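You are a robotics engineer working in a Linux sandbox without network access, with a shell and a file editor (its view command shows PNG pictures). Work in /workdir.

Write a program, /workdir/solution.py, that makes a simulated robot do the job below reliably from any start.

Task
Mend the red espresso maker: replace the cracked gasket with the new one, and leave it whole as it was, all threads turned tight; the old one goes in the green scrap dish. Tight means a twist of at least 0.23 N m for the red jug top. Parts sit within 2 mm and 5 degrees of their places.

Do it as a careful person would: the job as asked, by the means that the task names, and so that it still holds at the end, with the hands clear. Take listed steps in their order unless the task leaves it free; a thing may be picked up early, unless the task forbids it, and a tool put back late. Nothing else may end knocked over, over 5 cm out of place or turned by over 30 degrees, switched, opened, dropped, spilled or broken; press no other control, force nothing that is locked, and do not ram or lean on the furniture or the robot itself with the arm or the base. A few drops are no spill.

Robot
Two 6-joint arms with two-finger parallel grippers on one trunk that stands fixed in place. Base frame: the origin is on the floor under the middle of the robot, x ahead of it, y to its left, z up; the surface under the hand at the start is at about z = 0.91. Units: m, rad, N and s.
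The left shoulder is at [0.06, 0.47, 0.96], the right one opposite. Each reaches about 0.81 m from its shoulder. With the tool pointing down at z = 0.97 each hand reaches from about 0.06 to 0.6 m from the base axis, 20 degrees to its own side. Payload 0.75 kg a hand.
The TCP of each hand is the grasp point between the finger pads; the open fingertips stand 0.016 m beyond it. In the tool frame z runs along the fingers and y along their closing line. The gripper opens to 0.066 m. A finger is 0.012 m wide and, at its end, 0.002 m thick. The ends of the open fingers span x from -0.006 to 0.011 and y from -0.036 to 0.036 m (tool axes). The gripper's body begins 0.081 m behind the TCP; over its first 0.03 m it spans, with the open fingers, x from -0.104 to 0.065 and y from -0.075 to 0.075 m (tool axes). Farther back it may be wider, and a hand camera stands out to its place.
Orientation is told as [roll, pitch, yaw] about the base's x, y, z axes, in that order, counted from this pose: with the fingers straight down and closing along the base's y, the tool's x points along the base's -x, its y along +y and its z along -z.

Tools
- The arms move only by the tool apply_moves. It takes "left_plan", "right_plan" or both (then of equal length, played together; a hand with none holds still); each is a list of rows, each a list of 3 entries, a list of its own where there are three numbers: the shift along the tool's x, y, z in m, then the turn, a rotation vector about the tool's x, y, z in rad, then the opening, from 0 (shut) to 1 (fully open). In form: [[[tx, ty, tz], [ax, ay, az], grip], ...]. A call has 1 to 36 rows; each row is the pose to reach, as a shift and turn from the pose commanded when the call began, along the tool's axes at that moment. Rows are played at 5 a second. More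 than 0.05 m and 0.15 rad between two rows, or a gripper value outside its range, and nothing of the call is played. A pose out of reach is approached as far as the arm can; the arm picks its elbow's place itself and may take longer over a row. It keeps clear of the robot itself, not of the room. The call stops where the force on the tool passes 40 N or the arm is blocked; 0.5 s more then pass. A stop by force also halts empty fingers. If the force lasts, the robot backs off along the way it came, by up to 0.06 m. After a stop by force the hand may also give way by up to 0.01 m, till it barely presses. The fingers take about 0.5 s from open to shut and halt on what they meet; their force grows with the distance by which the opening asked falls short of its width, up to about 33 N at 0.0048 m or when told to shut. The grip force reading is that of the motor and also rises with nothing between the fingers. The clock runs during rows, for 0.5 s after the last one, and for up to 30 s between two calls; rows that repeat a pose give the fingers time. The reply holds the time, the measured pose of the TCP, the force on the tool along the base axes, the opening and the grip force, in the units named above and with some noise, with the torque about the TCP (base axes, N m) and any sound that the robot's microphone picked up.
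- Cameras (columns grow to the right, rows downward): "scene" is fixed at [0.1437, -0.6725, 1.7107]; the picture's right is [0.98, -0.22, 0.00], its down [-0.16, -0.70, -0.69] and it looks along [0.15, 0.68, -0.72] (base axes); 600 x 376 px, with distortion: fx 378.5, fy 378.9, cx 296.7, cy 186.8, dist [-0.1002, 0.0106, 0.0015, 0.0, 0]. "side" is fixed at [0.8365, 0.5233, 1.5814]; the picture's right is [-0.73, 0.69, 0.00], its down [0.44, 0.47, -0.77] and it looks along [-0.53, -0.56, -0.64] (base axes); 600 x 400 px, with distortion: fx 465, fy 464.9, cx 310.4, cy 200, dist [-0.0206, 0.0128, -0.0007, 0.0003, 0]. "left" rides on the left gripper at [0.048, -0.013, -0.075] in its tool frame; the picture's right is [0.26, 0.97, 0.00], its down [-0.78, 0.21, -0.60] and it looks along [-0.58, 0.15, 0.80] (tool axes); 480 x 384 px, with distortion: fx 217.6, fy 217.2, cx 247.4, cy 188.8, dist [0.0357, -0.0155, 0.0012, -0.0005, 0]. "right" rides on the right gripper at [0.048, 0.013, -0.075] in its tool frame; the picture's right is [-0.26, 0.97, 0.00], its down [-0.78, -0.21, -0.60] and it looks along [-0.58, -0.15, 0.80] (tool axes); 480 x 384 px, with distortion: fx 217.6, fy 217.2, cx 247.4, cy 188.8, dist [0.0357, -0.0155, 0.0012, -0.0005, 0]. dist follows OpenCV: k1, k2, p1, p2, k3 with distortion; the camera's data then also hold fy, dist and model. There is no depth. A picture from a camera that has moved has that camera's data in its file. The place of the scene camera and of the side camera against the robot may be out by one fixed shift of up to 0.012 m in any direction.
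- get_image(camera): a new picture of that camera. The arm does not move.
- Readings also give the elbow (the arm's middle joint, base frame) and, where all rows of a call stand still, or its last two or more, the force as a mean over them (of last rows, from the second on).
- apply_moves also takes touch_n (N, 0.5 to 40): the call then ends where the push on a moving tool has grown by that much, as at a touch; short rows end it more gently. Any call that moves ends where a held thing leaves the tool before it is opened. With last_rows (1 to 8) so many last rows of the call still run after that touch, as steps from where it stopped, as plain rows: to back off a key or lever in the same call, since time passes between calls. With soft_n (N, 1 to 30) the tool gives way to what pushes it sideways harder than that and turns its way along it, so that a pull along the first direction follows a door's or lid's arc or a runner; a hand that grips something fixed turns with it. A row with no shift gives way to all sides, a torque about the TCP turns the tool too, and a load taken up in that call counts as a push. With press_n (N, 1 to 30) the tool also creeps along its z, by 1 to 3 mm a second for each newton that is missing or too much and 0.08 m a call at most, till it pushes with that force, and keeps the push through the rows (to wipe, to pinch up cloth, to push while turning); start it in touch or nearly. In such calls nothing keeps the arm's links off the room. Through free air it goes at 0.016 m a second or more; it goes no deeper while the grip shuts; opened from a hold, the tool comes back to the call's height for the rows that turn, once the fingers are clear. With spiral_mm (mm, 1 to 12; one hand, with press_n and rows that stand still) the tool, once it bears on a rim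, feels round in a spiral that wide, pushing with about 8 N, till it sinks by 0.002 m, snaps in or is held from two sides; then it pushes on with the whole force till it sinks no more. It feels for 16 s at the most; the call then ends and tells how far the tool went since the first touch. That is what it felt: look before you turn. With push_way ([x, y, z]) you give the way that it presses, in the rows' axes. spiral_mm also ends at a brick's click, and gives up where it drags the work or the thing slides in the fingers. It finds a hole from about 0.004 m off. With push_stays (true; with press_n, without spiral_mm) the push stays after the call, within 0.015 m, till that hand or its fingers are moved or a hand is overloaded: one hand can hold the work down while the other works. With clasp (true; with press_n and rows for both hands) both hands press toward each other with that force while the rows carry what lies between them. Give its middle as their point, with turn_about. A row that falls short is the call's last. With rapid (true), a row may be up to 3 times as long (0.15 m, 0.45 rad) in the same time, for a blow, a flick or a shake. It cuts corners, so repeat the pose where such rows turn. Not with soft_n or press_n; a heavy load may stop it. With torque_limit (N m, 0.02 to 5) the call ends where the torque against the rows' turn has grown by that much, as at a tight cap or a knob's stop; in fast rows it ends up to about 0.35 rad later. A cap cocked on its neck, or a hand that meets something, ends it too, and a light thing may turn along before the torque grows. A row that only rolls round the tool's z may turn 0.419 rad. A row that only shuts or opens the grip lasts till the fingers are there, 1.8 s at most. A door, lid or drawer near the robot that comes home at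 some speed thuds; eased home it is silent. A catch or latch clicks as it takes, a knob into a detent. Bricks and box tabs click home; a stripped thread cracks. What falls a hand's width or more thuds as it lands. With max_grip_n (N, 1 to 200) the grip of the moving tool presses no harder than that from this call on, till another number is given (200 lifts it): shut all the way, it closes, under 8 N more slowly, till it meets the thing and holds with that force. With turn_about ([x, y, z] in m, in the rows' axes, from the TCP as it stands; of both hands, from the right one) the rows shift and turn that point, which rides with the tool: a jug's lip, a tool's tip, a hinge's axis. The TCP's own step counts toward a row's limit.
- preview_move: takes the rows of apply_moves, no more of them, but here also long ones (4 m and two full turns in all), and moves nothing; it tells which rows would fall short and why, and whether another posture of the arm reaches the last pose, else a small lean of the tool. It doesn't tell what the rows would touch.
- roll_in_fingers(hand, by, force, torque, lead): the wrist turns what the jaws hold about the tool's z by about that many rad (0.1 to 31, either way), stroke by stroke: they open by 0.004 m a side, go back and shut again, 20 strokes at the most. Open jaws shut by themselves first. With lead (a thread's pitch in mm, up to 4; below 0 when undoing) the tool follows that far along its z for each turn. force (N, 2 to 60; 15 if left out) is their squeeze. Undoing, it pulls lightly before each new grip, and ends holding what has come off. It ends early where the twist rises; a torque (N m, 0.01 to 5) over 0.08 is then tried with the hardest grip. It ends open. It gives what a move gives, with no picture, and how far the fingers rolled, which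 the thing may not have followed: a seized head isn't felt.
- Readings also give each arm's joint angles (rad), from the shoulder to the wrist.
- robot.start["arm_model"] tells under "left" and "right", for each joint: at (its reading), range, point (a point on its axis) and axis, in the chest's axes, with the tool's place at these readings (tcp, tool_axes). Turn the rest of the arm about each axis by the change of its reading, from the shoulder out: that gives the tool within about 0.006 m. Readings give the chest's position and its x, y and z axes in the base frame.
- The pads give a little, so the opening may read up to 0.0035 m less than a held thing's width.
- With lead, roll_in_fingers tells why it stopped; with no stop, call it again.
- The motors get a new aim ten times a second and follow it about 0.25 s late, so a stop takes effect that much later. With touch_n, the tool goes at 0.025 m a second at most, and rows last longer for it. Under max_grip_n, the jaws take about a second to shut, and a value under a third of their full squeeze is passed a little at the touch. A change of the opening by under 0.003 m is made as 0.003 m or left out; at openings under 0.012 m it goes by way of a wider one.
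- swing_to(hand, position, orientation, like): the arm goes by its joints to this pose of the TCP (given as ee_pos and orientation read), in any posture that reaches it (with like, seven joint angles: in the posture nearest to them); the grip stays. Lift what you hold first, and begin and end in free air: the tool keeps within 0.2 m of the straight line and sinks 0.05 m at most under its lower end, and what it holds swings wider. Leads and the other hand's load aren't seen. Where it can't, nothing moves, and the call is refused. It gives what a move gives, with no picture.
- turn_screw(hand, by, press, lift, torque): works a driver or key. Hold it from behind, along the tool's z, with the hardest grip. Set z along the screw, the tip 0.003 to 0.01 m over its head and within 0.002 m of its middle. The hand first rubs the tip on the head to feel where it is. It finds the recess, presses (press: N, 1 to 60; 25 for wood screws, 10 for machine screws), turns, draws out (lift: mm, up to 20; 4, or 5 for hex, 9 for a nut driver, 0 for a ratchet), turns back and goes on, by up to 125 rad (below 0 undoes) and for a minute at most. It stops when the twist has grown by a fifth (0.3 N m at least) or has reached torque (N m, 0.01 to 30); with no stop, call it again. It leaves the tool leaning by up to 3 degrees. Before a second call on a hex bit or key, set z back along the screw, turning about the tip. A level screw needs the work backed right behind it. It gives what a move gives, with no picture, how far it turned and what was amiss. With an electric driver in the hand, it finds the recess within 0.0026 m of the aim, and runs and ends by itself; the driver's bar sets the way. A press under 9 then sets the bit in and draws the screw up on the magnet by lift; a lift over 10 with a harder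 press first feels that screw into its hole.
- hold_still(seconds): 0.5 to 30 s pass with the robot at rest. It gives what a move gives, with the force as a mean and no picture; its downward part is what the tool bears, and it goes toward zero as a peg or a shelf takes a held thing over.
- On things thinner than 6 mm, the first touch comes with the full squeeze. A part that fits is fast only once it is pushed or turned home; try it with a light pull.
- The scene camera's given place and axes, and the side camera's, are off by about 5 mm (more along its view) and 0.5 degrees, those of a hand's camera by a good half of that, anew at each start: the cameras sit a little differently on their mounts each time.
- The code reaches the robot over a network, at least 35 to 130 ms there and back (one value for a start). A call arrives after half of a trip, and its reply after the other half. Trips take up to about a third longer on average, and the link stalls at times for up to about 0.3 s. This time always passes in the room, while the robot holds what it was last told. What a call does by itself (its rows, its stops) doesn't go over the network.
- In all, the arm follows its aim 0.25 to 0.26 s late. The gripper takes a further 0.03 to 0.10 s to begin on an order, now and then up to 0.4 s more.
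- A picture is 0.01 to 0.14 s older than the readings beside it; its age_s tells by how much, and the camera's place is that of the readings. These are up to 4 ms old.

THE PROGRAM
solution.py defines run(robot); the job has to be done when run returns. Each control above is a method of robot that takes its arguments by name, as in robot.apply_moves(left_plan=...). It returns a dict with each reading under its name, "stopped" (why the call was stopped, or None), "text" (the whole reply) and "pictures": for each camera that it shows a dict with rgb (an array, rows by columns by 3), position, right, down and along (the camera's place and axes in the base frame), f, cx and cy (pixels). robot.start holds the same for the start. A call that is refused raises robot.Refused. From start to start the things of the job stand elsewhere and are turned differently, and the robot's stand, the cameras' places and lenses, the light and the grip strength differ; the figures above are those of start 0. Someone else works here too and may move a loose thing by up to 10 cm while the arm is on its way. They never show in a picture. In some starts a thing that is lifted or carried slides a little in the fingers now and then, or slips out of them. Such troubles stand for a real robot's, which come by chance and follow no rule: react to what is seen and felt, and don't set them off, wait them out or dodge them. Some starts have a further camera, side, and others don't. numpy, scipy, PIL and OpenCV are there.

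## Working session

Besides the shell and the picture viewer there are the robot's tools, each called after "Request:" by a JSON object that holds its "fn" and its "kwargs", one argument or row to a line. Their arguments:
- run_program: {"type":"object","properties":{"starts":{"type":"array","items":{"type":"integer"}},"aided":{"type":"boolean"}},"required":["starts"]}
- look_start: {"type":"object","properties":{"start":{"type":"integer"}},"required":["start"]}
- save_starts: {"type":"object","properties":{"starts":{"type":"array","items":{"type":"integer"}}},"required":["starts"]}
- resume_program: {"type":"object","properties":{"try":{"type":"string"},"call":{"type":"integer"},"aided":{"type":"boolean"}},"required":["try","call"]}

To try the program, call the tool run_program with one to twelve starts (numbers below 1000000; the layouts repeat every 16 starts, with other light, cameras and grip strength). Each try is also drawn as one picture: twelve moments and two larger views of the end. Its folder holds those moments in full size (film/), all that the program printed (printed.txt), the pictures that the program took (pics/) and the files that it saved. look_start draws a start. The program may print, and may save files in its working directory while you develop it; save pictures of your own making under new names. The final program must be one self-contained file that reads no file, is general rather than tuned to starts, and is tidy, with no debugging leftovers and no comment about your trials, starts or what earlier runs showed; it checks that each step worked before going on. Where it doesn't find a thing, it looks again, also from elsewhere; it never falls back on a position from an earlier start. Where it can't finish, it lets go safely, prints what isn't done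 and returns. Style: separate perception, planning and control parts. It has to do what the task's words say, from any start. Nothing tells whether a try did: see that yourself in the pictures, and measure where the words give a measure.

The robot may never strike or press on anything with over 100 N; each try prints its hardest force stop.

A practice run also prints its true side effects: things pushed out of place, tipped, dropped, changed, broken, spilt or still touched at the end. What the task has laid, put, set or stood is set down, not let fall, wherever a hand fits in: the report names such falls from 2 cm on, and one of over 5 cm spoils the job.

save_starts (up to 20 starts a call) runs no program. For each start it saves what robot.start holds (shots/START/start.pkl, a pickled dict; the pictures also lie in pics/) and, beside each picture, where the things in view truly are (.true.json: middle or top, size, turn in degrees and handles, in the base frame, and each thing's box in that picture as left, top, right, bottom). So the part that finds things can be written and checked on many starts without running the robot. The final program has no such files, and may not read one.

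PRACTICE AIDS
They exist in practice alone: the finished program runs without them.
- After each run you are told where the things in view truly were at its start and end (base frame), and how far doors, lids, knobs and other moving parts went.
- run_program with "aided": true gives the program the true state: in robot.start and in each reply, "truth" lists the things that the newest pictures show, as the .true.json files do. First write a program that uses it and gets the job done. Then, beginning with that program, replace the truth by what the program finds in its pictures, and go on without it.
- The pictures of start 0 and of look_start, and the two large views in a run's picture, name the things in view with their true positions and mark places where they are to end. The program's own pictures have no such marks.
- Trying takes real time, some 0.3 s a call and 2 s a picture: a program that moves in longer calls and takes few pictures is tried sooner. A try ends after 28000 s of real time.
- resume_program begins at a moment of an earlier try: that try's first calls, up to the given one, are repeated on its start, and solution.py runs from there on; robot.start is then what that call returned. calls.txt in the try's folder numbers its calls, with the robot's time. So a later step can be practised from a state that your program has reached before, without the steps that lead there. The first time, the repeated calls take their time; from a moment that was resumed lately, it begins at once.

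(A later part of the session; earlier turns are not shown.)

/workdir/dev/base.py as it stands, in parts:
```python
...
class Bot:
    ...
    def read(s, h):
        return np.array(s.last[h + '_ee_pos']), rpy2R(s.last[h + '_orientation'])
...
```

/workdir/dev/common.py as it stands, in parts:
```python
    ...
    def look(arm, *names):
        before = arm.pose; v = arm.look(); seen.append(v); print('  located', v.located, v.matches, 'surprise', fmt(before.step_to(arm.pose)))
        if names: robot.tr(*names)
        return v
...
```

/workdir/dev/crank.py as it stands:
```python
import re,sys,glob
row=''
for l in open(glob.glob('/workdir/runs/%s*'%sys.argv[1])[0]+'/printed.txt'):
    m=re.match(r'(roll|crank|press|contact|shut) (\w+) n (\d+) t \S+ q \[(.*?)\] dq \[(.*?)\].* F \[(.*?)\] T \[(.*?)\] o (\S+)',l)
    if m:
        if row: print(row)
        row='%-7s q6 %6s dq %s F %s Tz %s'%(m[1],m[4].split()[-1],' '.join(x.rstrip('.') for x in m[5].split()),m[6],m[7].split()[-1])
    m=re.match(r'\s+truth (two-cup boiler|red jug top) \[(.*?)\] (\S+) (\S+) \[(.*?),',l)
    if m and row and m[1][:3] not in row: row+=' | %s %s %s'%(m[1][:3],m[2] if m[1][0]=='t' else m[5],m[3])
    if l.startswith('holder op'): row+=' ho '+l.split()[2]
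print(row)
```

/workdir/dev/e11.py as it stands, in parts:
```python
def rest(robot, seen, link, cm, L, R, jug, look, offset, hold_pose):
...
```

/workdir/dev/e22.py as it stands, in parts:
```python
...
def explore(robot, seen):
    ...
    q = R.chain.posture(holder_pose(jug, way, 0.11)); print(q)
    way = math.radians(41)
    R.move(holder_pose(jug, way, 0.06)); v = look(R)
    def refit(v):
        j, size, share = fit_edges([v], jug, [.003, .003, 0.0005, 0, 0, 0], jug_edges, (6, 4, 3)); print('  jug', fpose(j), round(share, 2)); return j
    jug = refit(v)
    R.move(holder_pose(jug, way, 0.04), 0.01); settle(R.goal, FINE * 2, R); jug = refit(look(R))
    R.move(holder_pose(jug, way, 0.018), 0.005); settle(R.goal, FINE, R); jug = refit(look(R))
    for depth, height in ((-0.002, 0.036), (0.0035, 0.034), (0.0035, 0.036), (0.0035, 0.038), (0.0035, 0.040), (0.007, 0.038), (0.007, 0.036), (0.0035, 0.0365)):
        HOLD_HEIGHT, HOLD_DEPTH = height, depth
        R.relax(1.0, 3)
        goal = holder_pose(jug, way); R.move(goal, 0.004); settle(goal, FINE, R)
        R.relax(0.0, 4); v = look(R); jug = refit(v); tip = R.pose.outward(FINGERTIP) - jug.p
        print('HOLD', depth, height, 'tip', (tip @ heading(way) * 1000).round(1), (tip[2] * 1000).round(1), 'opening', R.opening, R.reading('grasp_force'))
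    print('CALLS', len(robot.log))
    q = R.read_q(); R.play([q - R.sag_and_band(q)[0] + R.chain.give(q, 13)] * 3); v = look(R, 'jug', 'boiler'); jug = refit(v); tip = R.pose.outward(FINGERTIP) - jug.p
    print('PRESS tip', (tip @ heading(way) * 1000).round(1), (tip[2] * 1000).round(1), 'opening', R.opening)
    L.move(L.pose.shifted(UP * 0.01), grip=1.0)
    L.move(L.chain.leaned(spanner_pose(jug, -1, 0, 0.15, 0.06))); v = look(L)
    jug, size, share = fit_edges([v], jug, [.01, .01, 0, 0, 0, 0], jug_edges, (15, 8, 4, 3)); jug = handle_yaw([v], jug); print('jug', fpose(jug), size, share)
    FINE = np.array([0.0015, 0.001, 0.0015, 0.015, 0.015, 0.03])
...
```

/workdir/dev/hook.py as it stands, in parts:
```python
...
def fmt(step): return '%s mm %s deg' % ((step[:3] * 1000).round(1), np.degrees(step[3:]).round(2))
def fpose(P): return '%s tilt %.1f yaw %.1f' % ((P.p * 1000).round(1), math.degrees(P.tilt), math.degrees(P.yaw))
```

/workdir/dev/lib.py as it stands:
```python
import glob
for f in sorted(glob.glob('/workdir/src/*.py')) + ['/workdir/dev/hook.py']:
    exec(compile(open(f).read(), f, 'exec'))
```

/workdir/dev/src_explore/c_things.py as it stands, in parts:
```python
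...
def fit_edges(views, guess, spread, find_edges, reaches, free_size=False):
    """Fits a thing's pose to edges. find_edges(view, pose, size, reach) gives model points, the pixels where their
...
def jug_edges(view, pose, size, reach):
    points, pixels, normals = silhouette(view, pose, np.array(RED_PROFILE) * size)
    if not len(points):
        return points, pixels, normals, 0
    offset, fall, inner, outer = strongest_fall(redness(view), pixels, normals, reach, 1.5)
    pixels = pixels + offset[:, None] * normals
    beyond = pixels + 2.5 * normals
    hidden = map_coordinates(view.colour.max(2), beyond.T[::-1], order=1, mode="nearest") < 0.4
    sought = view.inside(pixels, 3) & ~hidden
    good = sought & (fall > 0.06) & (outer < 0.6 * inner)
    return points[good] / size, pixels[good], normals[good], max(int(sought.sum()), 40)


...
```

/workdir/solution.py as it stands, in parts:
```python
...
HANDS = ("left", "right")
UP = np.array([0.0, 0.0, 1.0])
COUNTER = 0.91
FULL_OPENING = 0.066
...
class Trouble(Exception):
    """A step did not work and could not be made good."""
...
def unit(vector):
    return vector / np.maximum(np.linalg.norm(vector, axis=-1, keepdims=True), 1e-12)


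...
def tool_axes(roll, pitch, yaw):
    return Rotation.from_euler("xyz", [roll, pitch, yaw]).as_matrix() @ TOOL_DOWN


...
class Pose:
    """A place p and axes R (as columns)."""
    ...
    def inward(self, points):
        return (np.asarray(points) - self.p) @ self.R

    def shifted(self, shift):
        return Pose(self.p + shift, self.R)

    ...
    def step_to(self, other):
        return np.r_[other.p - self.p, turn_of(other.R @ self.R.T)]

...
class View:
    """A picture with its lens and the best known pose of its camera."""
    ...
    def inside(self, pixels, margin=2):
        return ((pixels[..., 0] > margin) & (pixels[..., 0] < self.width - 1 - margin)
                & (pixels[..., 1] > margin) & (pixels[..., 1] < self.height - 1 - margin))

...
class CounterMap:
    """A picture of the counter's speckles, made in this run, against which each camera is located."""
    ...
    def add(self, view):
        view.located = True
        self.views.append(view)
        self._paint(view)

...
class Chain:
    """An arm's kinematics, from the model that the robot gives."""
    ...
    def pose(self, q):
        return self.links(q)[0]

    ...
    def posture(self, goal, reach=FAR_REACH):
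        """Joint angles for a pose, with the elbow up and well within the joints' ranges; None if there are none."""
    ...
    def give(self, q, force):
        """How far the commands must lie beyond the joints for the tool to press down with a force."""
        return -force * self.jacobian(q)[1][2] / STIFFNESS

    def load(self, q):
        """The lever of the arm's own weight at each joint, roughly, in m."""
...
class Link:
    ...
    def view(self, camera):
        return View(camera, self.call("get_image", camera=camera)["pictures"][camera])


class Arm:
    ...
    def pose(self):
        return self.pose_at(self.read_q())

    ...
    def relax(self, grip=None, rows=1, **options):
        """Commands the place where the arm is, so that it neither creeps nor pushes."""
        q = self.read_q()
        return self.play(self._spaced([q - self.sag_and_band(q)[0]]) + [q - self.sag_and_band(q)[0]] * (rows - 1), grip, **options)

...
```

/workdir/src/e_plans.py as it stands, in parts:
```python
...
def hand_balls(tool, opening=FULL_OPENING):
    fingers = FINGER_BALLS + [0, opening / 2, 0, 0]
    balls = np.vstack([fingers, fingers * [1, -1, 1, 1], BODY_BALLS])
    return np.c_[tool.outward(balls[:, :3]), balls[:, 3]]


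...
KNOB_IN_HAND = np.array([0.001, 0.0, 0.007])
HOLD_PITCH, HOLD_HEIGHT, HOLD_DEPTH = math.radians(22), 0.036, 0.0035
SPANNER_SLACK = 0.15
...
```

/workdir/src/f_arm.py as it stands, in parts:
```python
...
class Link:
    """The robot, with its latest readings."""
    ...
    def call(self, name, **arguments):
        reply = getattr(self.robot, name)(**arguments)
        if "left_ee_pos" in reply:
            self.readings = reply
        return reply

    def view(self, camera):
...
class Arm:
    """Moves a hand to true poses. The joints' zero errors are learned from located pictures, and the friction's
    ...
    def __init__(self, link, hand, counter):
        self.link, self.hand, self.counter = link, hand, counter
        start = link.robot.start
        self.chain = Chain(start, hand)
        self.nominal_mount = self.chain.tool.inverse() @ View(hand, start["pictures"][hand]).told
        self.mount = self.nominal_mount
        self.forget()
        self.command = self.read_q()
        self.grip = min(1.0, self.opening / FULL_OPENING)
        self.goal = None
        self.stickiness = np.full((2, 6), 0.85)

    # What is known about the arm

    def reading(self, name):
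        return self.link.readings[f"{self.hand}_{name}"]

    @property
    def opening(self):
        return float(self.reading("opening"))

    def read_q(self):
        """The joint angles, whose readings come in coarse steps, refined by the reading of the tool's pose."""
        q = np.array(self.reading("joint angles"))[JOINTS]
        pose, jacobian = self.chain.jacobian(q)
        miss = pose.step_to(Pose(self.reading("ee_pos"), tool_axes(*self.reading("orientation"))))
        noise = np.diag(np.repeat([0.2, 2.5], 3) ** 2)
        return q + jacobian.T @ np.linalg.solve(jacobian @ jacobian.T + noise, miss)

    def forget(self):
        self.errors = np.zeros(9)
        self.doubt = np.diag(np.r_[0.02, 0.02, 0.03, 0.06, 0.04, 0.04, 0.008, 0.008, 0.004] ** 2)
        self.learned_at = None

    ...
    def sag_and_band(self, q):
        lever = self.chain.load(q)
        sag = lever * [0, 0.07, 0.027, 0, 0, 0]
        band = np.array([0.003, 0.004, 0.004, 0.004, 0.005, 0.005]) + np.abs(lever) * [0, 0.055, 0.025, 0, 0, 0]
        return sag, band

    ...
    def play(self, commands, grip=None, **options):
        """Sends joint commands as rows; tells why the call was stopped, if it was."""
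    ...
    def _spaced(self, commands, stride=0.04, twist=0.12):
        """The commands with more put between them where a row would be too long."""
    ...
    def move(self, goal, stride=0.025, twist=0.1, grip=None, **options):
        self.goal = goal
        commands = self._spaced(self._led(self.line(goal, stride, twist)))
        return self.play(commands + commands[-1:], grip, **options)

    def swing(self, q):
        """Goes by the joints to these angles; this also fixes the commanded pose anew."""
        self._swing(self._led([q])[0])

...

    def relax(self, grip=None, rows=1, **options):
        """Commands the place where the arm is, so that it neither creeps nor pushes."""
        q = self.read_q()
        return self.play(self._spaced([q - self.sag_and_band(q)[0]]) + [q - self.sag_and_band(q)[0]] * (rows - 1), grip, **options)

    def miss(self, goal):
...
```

View /workdir/pics/m.png

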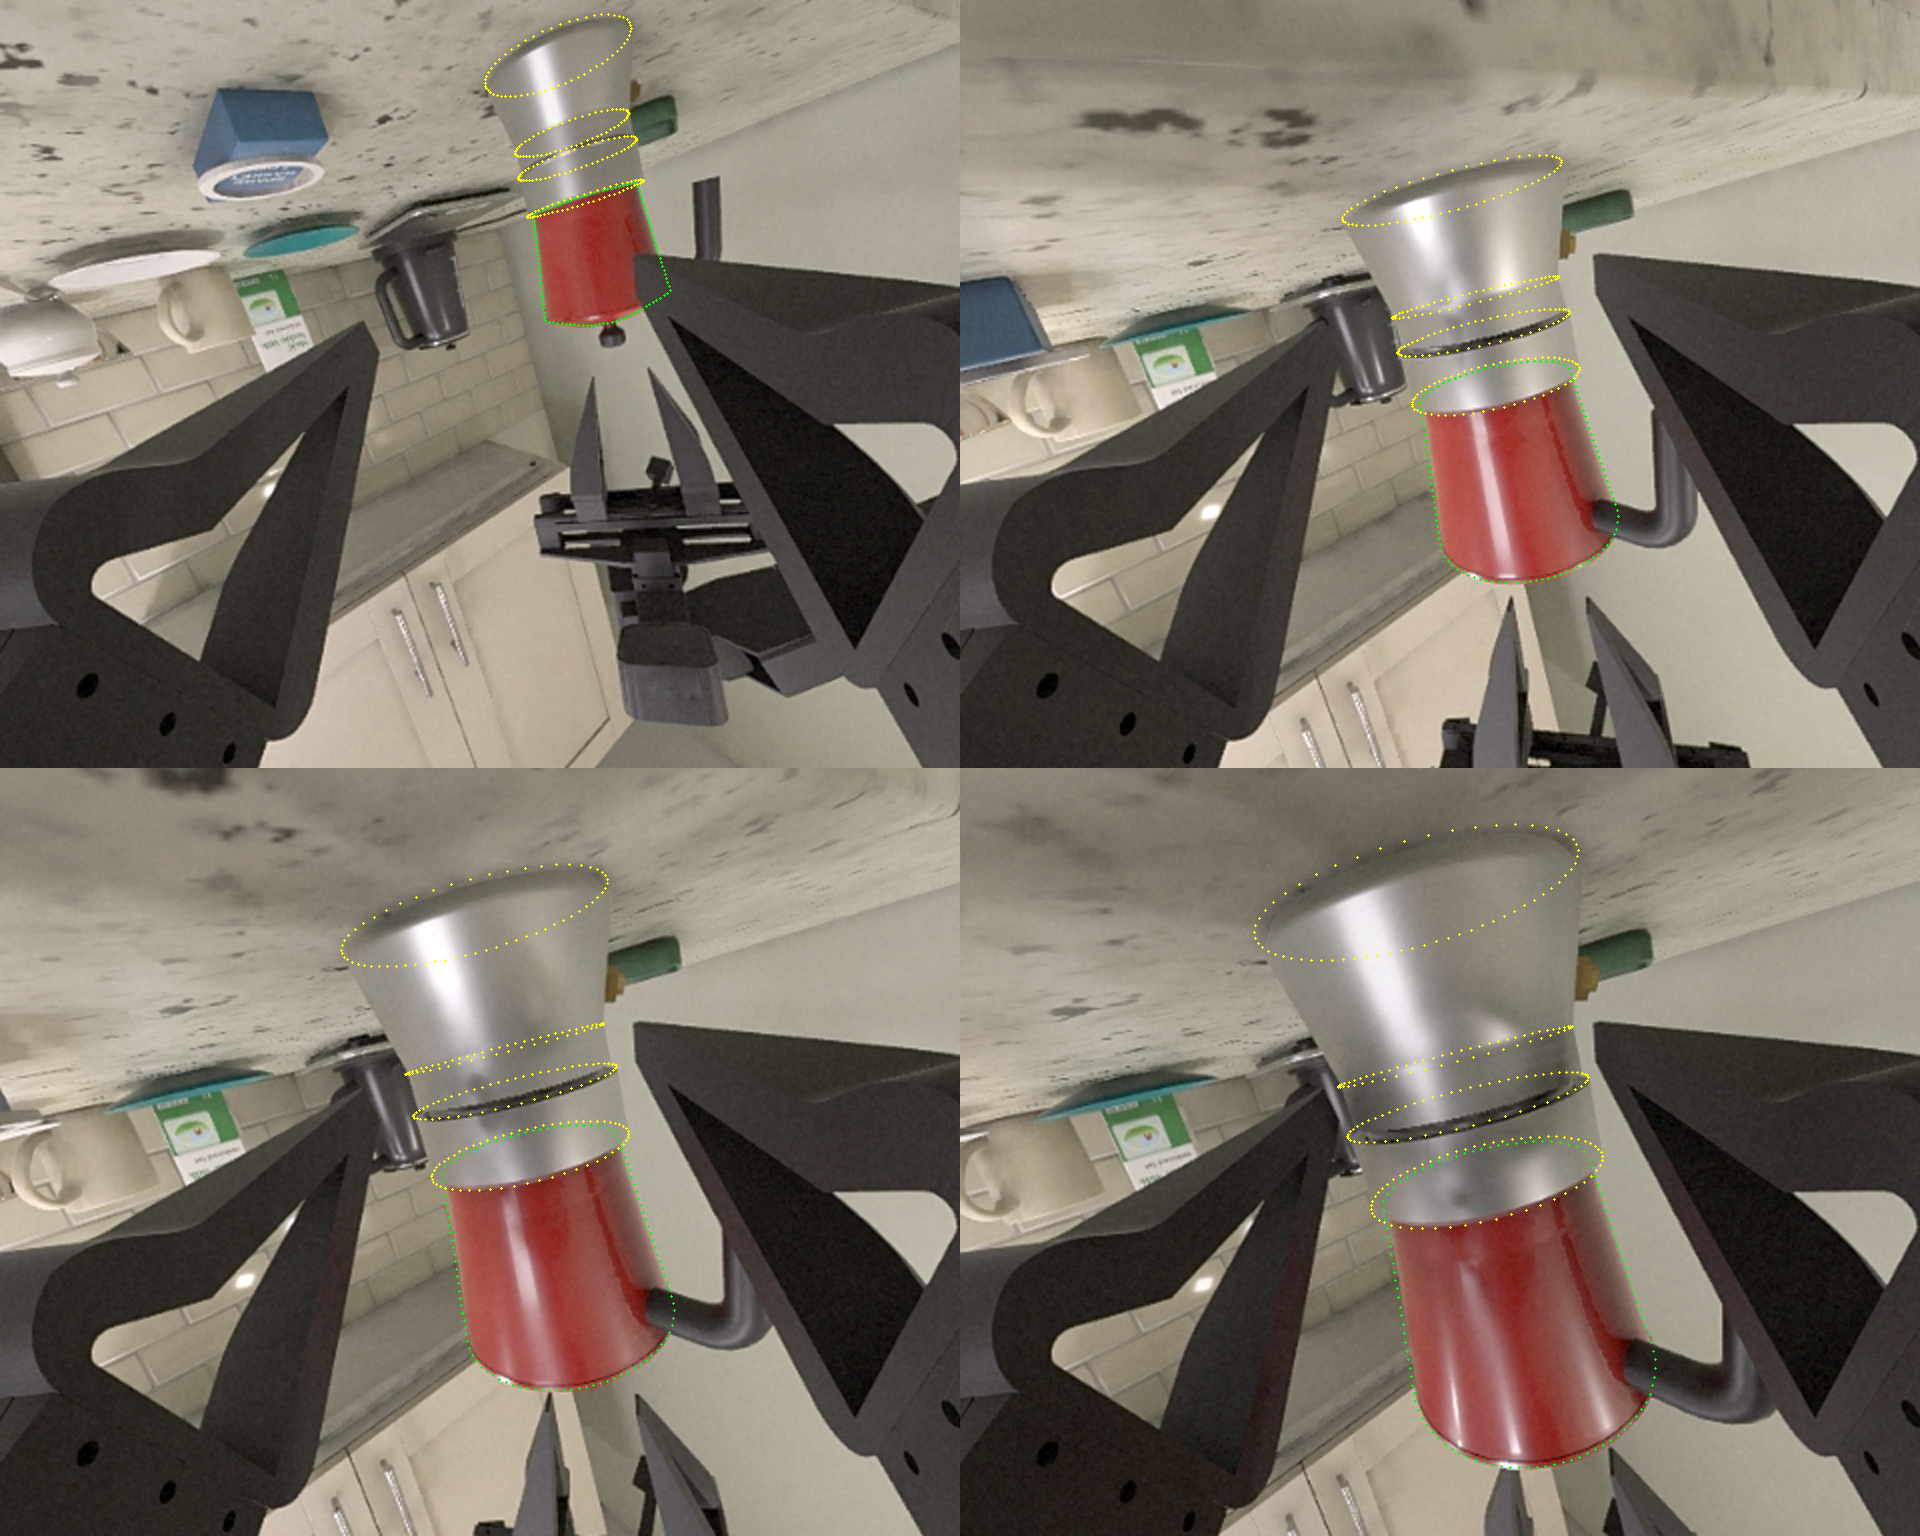

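```bash
cd /workdir; python3 - <<'E'
s=open('src/c_things.py').read()
s=s.replace('''    sought = view.inside(pixels, 3) & ~hidden
    good = sought & (fall''','''    hidden |= (points[:, 2] < 0.076) & (pose.inward(view.pose.p)[2] < 0.1)
    sought = view.inside(pixels, 3) & ~hidden
    good = sought & (fall''')
open('src/c_things.py','w').write(s)
s=open('dev/e22.py').read()
s=s.replace('''[.003, .003, 0.0005, 0, 0, 0], jug_edges, (6, 4, 3)); print('  jug', fpose(j), round(share, 2)); return j''','''[.003, .003, 0, 0, 0, 0], jug_edges, (6, 4, 3)); across = unit(np.cross(UP, jug.p - v.pose.p))
        k = jug.shifted(across * (across @ (j.p - jug.p))); print('  jug', fpose(j), round(share, 2), fpose(k)); return k''')
s=s.replace("R.relax(0.0, 4); v = look(R); jug = refit(v); tip","R.relax(0.0, 4); v = look(R); w = look(L, 'boiler'); jug = fit_edges([w], jug, [.01, .01, 0.0, 0, 0, 0], jug_edges, (8, 4, 3))[0]; print('  jug above', fpose(jug)); refit(v); tip")
s=s.replace("(0.0035, 0.040), (0.007, 0.038), ","")
open('dev/e22.py','w').write(s)
E
cat src/*.py dev/hook.py dev/common.py dev/e22.py > solution.py
```

```text
(no output)
```

Request:
{"fn": "resume_program", "kwargs": {
  "try": "024_start0",
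  "call": 250,
  "aided": true
}}

```text
start 0: the program ran to its end; ended at 476 s after 103 calls; force stops 0; side effects: sp boiler is still touched; sp top is still touched; picture: runs/027_start0/film.png
truly, at the start (base frame, m): two-cup boiler middle [0.379, 0.115, 0.939], turned -136.0 degrees; new gasket middle [0.442, -0.023, 0.932], turned -96.0 degrees; red jug top middle [0.387, 0.123, 1.013], turned -136.0 degrees; scrap top [0.485, 0.299, 0.914], turned 148.0 degrees; green scrap dish middle [0.485, 0.299, 0.919], turned 148.0 degrees; spares box middle [0.442, -0.023, 0.92], turned -96.0 degrees; kitchen scale tare button middle [0.664, 0.185, 0.929], slid to -0.0 (shut 0.0, open 0.002)
truly, at the end (base frame, m): two-cup boiler middle [0.392, 0.135, 0.939], turned -174.0 degrees; new gasket middle [0.442, -0.023, 0.932], turned -96.0 degrees; red jug top middle [0.39, 0.146, 1.013], turned -82.0 degrees; scrap top [0.485, 0.299, 0.914], turned 148.0 degrees; spares box middle [0.442, -0.023, 0.92], turned -96.0 degrees; green scrap dish middle [0.485, 0.299, 0.919], turned 148.0 degrees; kitchen scale tare button middle [0.664, 0.185, 0.929], slid to -0.0 (shut 0.0, open 0.002); pantry cupboard drawer middle [0.54, 0.285, 0.781], slid to 0.0 (shut 0.0, open 0.475); saucer middle [0.7, 0.05, 0.918], turned -90.0 degrees; top cutlery unit drawer middle [0.54, -0.148, 0.78], slid to 0.0 (shut 0.0, open 0.475); saucer middle [0.68, -0.09, 0.918], turned -90.0 degrees; kitchen scale middle [0.75, 0.24, 0.919], turned -90.0 degrees; second cutlery unit drawer middle [0.54, -0.148, 0.637], slid to 0.0 (shut 0.0, open 0.475)
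truly, parts that move: kitchen scale tare button slides from 0 (shut) to 2 (open) mm: -0 at the start, -0 to -0 on the way, -0 at the end; top cutlery unit drawer slides from 0 (shut) to 475 (open) mm: 0 at the start, 0 to 0 on the way, 0 at the end; pantry cupboard drawer slides from 0 (shut) to 475 (open) mm: 0 at the start, 0 to 0 on the way, 0 at the end; second cutlery unit drawer slides from 0 (shut) to 475 (open) mm: 0 at the start, 0 to 0 on the way, 0 at the end
.107]
crank left n 102 t 466.7 q [ 0.71  0.32  1.2   0.1   1.64 -1.08] dq [-3.  4. 11. -3.  0. 60.] [ 2.3  1.6 -0.6] mm [ 0.3  -0.19  3.38] deg F [-4.8, 7.4, -3.0] T [-0.03, 0.27, 0.76] o 0.0661 0.1 None
holder opening 0.0609 [-2.1, -3.2, 10.3]
  located True 103 surprise [-0.1 -0.   0.2] mm [ 0.04  0.02 -0.09] deg
      truth two-cup boiler [0.387, 0.128, 0.939] -156.0 0 [0.91, 0.968] [0.077, 0.077, 0.058]
      truth red jug top [0.382, 0.139, 1.013] -65.0 0 [0.959, 1.067] [0.117, 0.074, 0.107]
crank left n 104 t 469.2 q [ 0.71  0.32  1.2   0.1   1.64 -1.17] dq [-10.  -1.  19.  -6.  -8.  44.] [ 3.6  4.3 -0.5] mm [ 0.22 -0.27  2.78] deg F [-2.9, 6.1, -2.6] T [-0.08, 0.03, 0.63] o 0.0661 0.2 None
holder opening 0.0595 [-1.7, -2.5, 10.7]
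  located True 101 surprise [ 0. -0. -0.] mm [ 0.03  0.03 -0.02] deg
      truth two-cup boiler [0.387, 0.131, 0.939] -161.0 0 [0.91, 0.968] [0.077, 0.077, 0.058]
      truth red jug top [0.383, 0.141, 1.013] -69.0 0 [0.959, 1.067] [0.117, 0.074, 0.107]
crank left n 106 t 471.2 q [ 0.7   0.33  1.19  0.1   1.64 -1.23] dq [-11.  -0.  18.  -6.  -8.  51.] [ 4.6  5.3 -0.7] mm [ 0.22 -0.28  3.41] deg F [-3.3, 6.9, -2.7] T [-0.05, 0.09, 0.73] o 0.0661 0.3 None
holder opening 0.059 [-2.8, -3.7, 12.0]
  located True 106 surprise [-0.1 -0.  -0. ] mm [-0.05 -0.07  0.03] deg
      truth two-cup boiler [0.389, 0.132, 0.939] -164.0 0 [0.91, 0.968] [0.077, 0.077, 0.058]
      truth red jug top [0.385, 0.142, 1.013] -73.0 0 [0.959, 1.067] [0.117, 0.074, 0.107]
crank left n 108 t 473.3 q [ 0.7   0.34  1.17  0.1   1.65 -1.3 ] dq [-13.   2.  13.  -8.  -5.  62.] [ 5.8  5.9 -0.4] mm [ 0.33 -0.31  4.14] deg F [-1.2, 5.2, -2.5] T [-0.03, 0.16, 0.84] o 0.0661 0.1 None
holder opening 0.0587 [-3.9, -4.7, 10.5]
  located True 116 surprise [ 0.1 -0.  -0.3] mm [ 0.    0.02 -0.02] deg
      truth two-cup boiler [0.39, 0.132, 0.939] -167.0 0 [0.91, 0.968] [0.077, 0.077, 0.058]
      truth red jug top [0.388, 0.143, 1.013] -76.0 0 [0.959, 1.067] [0.117, 0.074, 0.107]
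crank left n 110 t 475.8 q [ 0.69  0.34  1.16  0.09  1.65 -1.4 ] dq [-16.   1.  17. -17.  -8.  24.] [7.7 8.1 0. ] mm [ 0.53 -0.82  2.14] deg F [-0.7, 7.6, -1.7] T [-0.01, 0.06, 0.3] o 0.066 0.1 None
holder opening 0.0551 [-6.4, -10.5, 10.3]
  located True 110 surprise [-0.1  0.2  0.3] mm [ 0.05 -0.02 -0.01] deg
      truth two-cup boiler [0.392, 0.135, 0.939] -174.0 1 [0.91, 0.969] [0.077, 0.077, 0.058]
      truth red jug top [0.39, 0.146, 1.013] -82.0 1 [0.959, 1.068] [0.117, 0.074, 0.107]
```

```bash
cd /workdir; d=$(ls -d runs/027*); grep -E "HOLD|PRESS|CALLS|jug \[|jug above|settle|Error|Trace" $d/printed.txt | grep -v truth | cut -c1-150; python3 dev/crank.py 027
```

```text
jug [381.3 120.3 910. ] tilt 0.0 yaw 0.0
jug [381.2 123.9 910. ] tilt 0.0 yaw -0.0 1.006708842054045 0.6185185185185185
jug [381.2 123.9 910. ] tilt 0.0 yaw 44.0
jug [376.9 131.1 910. ] tilt 0.0 yaw 162.0 0.6493506493506493
  jug [376.5 131.7 910. ] tilt 0.0 yaw 162.0 0.61 [376.4 131.7 910. ] tilt 0.0 yaw 162.0
settle True 1 [-0.4 -0.   0.5] mm [0.25 0.34 0.28] deg
  jug [376.2 131.8 910. ] tilt 0.0 yaw 162.0 0.67 [376.3 131.9 910. ] tilt 0.0 yaw 162.0
settle True 4 [-0.1  0.2 -0.3] mm [ 0.23  0.39 -0.01] deg
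  jug [376.2 132.1 910. ] tilt 0.0 yaw 162.0 0.64 [376.2 132.1 910. ] tilt 0.0 yaw 162.0
settle True 1 [ 0.4  0.2 -0.9] mm [0.01 0.13 0.15] deg
  jug above [377.3 131.7 910. ] tilt 0.0 yaw 162.0
  jug [376.5 132.5 910. ] tilt 0.0 yaw 162.0 0.56 [376.7 132.6 910. ] tilt 0.0 yaw 162.0
HOLD -0.002 0.036 tip -1.5 36.2 opening 0.0612 33.2
settle True 3 [-0.  -0.5  0.8] mm [-0.31 -0.32 -0.14] deg
  jug above [378.9 133.8 910. ] tilt 0.0 yaw 162.0
  jug [378.  134.4 910. ] tilt 0.0 yaw 162.0 0.54 [378.4 134.6 910. ] tilt 0.0 yaw 162.0
HOLD 0.0035 0.034 tip 0.0 34.8 opening 0.0621 33.1
settle True 3 [-0.6 -0.3 -0.9] mm [-0.36 -0.57 -0.17] deg
  jug above [380.5 135.7 910. ] tilt 0.0 yaw 162.0
  jug [379.8 136.6 910. ] tilt 0.0 yaw 162.0 0.54 [379.9 136.6 910. ] tilt 0.0 yaw 162.0
HOLD 0.0035 0.036 tip 1.6 35.6 opening 0.0622 32.3
settle True 3 [0.2 0.5 0.2] mm [-0.02 -0.03  0.2 ] deg
  jug above [382.3 135.8 910. ] tilt 0.0 yaw 162.0
  jug [381.4 136.6 910. ] tilt 0.0 yaw 162.0 0.53 [381.7 136.8 910. ] tilt 0.0 yaw 162.0
HOLD 0.0035 0.038 tip 2.0 38.2 opening 0.0617 32.9
settle True 1 [-0.4 -0.5  0.5] mm [-0.05  0.25 -0.15] deg
  jug above [383.4 136.5 910. ] tilt 0.0 yaw 162.0
  jug [382.7 137.6 910. ] tilt 0.0 yaw 162.0 0.45 [382.7 137.6 910. ] tilt 0.0 yaw 162.0
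HOLD 0.007 0.036 tip 5.4 36.5 opening 0.0621 33.2
settle True 1 [0.5 0.1 0.3] mm [-0.13  0.45 -0.23] deg
  jug above [383.9 135.9 910. ] tilt 0.0 yaw 162.0
  jug [383.  136.5 910. ] tilt 0.0 yaw 162.0 0.52 [383.4 136.7 910. ] tilt 0.0 yaw 162.0
HOLD 0.0035 0.0365 tip 3.3 37.3 opening 0.0619 32.7
CALLS 66
  jug [382.8 136.4 910. ] tilt 0.0 yaw 162.0 0.54 [383.3 136.8 910. ] tilt 0.0 yaw 162.0
PRESS tip 2.9 37.3 opening 0.0619
jug [384.1 134.9 910. ] tilt 0.0 yaw 160.0 0.9999999988300866 0.6144578313253012
settle True 2 [-0.1 -0.7 -0.3] mm [-0.16  0.   -0.27] deg
settle True 1 [-0.2 -0.7 -1.1] mm [ 0.08 -0.14 -0.18] deg
contact q6  -0.25 dq -2 30 13 -0 -1 1 F 1.7, -1.9, -1.3 Tz 0.0 | two 0.381, 0.126, 0.939 -144.0 | red 0.96 -21.0
crank   q6  -0.31 dq 5 24 12 6 -2 19 F -3.6, -0.3, -7.5 Tz 0.24 ho 0.0617 | two 0.381, 0.126, 0.939 -144.0 | red 0.96 -23.0
crank   q6  -0.37 dq 5 13 12 4 -4 31 F -5.7, 2.9, -7.2 Tz 0.39 ho 0.0617 | two 0.381, 0.126, 0.939 -144.0 | red 0.96 -27.0
crank   q6  -0.44 dq 6 3 9 4 -4 38 F -5.8, 3.6, -2.5 Tz 0.5 ho 0.0617 | two 0.381, 0.126, 0.939 -144.0 | red 0.96 -30.0
crank   q6  -0.49 dq 6 6 6 4 4 56 F -7.6, 4.3, -3.7 Tz 0.75 ho 0.0617 | two 0.381, 0.127, 0.939 -145.0 | red 0.96 -33.0
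crank   q6  -0.56 dq 3 18 9 4 1 63 F -4.7, 0.3, -6.2 Tz 0.96 ho 0.0614 | two 0.383, 0.128, 0.939 -148.0 | red 0.96 -36.0
crank   q6  -0.68 dq -1 5 5 -1 6 20 F -6.3, 5.9, -1.7 Tz 0.3 ho 0.061 | two 0.384, 0.128, 0.939 -151.0 | red 0.96 -43.0
crank   q6  -0.75 dq -2 21 16 1 -5 26 F -1.4, 0.9, -5.7 Tz 0.34 ho 0.061 | two 0.384, 0.128, 0.939 -151.0 | red 0.96 -47.0
crank   q6  -0.82 dq -2 11 14 0 -2 30 F 0.5, -1.2, 0.2 Tz 0.4 ho 0.061 | two 0.384, 0.128, 0.939 -151.0 | red 0.959 -51.0
crank   q6  -0.88 dq 1 3 10 -3 -0 40 F -6.6, 4.8, -2.9 Tz 0.51 ho 0.061 | two 0.384, 0.128, 0.939 -151.0 | red 0.959 -54.0
crank   q6  -0.95 dq -0 2 16 3 -0 46 F -7.1, 6.4, -1.2 Tz 0.65 ho 0.0612 | two 0.384, 0.128, 0.939 -151.0 | red 0.959 -57.0
crank   q6    -1. dq -2 9 13 2 1 65 F -2.2, 1.2, -3.6 Tz 0.95 ho 0.0612 | two 0.384, 0.128, 0.939 -152.0 | red 0.959 -60.0
crank   q6  -1.08 dq -3 4 11 -3 0 60 F -4.8, 7.4, -3.0 Tz 0.76 ho 0.0609 | two 0.387, 0.128, 0.939 -156.0 | red 0.959 -65.0
crank   q6  -1.17 dq -10 -1 19 -6 -8 44 F -2.9, 6.1, -2.6 Tz 0.63 ho 0.0595 | two 0.387, 0.131, 0.939 -161.0 | red 0.959 -69.0
crank   q6  -1.23 dq -11 -0 18 -6 -8 51 F -3.3, 6.9, -2.7 Tz 0.73 ho 0.059 | two 0.389, 0.132, 0.939 -164.0 | red 0.959 -73.0
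crank   q6   -1.3 dq -13 2 13 -8 -5 62 F -1.2, 5.2, -2.5 Tz 0.84 ho 0.0587 | two 0.39, 0.132, 0.939 -167.0 | red 0.959 -76.0
crank   q6   -1.4 dq -16 1 17 -17 -8 24 F -0.7, 7.6, -1.7 Tz 0.3 ho 0.0551 | two 0.392, 0.135, 0.939 -174.0 | red 0.959 -82.0
```

```bash
cd /workdir; python3 - <<'E'
s=open('src/f_arm.py').read()
s=s.replace('''        reply = getattr(self.robot, name)(**arguments)
''','''        try:
            reply = getattr(self.robot, name)(**arguments)
        except self.robot.Refused as refusal:
            raise Trouble(f"{name} was refused: {refusal}")
''')
s=s.replace('''        self.goal = None
''','').replace('''        self.goal = goal
''','')
s=s.replace('''    def relax(self, grip=None, rows=1, **options):
        """Commands the place where the arm is, so that it neither creeps nor pushes."""
        q = self.read_q()
        return self.play(self._spaced([q - self.sag_and_band(q)[0]]) + [q - self.sag_and_band(q)[0]] * (rows - 1), grip, **options)
''','''    def relax(self, grip=None, rows=1, press=0.0, **options):
        """Commands the place where the arm is, so that it neither creeps nor pushes, or only presses down."""
        q = self.read_q()
        command = q - self.sag_and_band(q)[0] + self.chain.give(q, press)
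        return self.play(self._spaced([command]) + [command] * (rows - 1), grip, **options)

    def shut(self, force=200):
        self.relax(0.0, 4 if force > 30 else 8, max_grip_n=force)
        return self.opening

    def open(self, width=FULL_OPENING):
        self.relax(width / FULL_OPENING, 4, max_grip_n=200)
''')
s=s.replace('''    def forget(self):''','''    @property
    def balls(self):
        return hand_balls(self.pose, self.opening)

    def forget(self):''')
open('src/f_arm.py','w').write(s)
s=open('src/e_plans.py').read()
s=s.replace("math.radians(22), 0.036, 0.0035","math.radians(22), 0.0345, 0.0025")
s+='''def lookouts(hand):
    """Poses from which a hand surveys the counter; the first one is its rest."""
    side = 1 if hand == "left" else -1
    return [Pose([x, side * y, COUNTER + 0.225], tool_axes(0, 0, -side * yaw))
            for x, y, yaw in ((0.27, 0.42, 0.25), (0.25, 0.28, 0.1), (0.27, 0.14, 0.6))]


'''
open('src/e_plans.py','w').write(s)
E
cat > dev/e23.py <<'E'
def explore(robot, seen):
    link = Link(robot); cm = CounterMap()
    arms = {h: Arm(link, h, cm) for h in HANDS}
    scene = View('scene', robot.start['pictures']['scene']); cm.add(scene); seen.append(scene)
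    for h, arm in arms.items(): arm.swing(arm.chain.posture(lookouts(h)[0]))
    for h, arm in arms.items():
        for goal in lookouts(h)[1:] + lookouts(h)[:1]:
            arm.swing(arm.chain.posture(goal))
            v = arm.look(); seen.append(v); print(h, 'located', v.located, v.matches, fmt(v.told.step_to(v.pose)))
            if v.located: cm.add(v)
E
cat src/*.py dev/hook.py dev/common.py dev/e23.py > solution.py; python3 - <<'E'
exec(open('/workdir/dev/lib.py').read())
st=pickle.load(open('/workdir/shots/0/start.pkl','rb'))
for h in HANDS: print([Chain(st,h).posture(g) for g in lookouts(h)])
E
```

```text
[array([ 0.2335, -0.4398,  1.7478, -0.    ,  1.8337, -0.0165]), array([ 0.7853, -0.2716,  1.6076, -0.    ,  1.8056,  0.6853]), array([ 1.004 ,  0.1511,  1.1248, -0.    ,  1.8656,  0.404 ])]
[array([ 0.2347, -0.4395,  1.7472,  0.    ,  1.8338, -0.0153]), array([ 0.7857, -0.2709,  1.6067,  0.    ,  1.8058,  0.6857]), array([1.0043, 0.1522, 1.1232, 0.    , 1.8662, 0.4043])]
```

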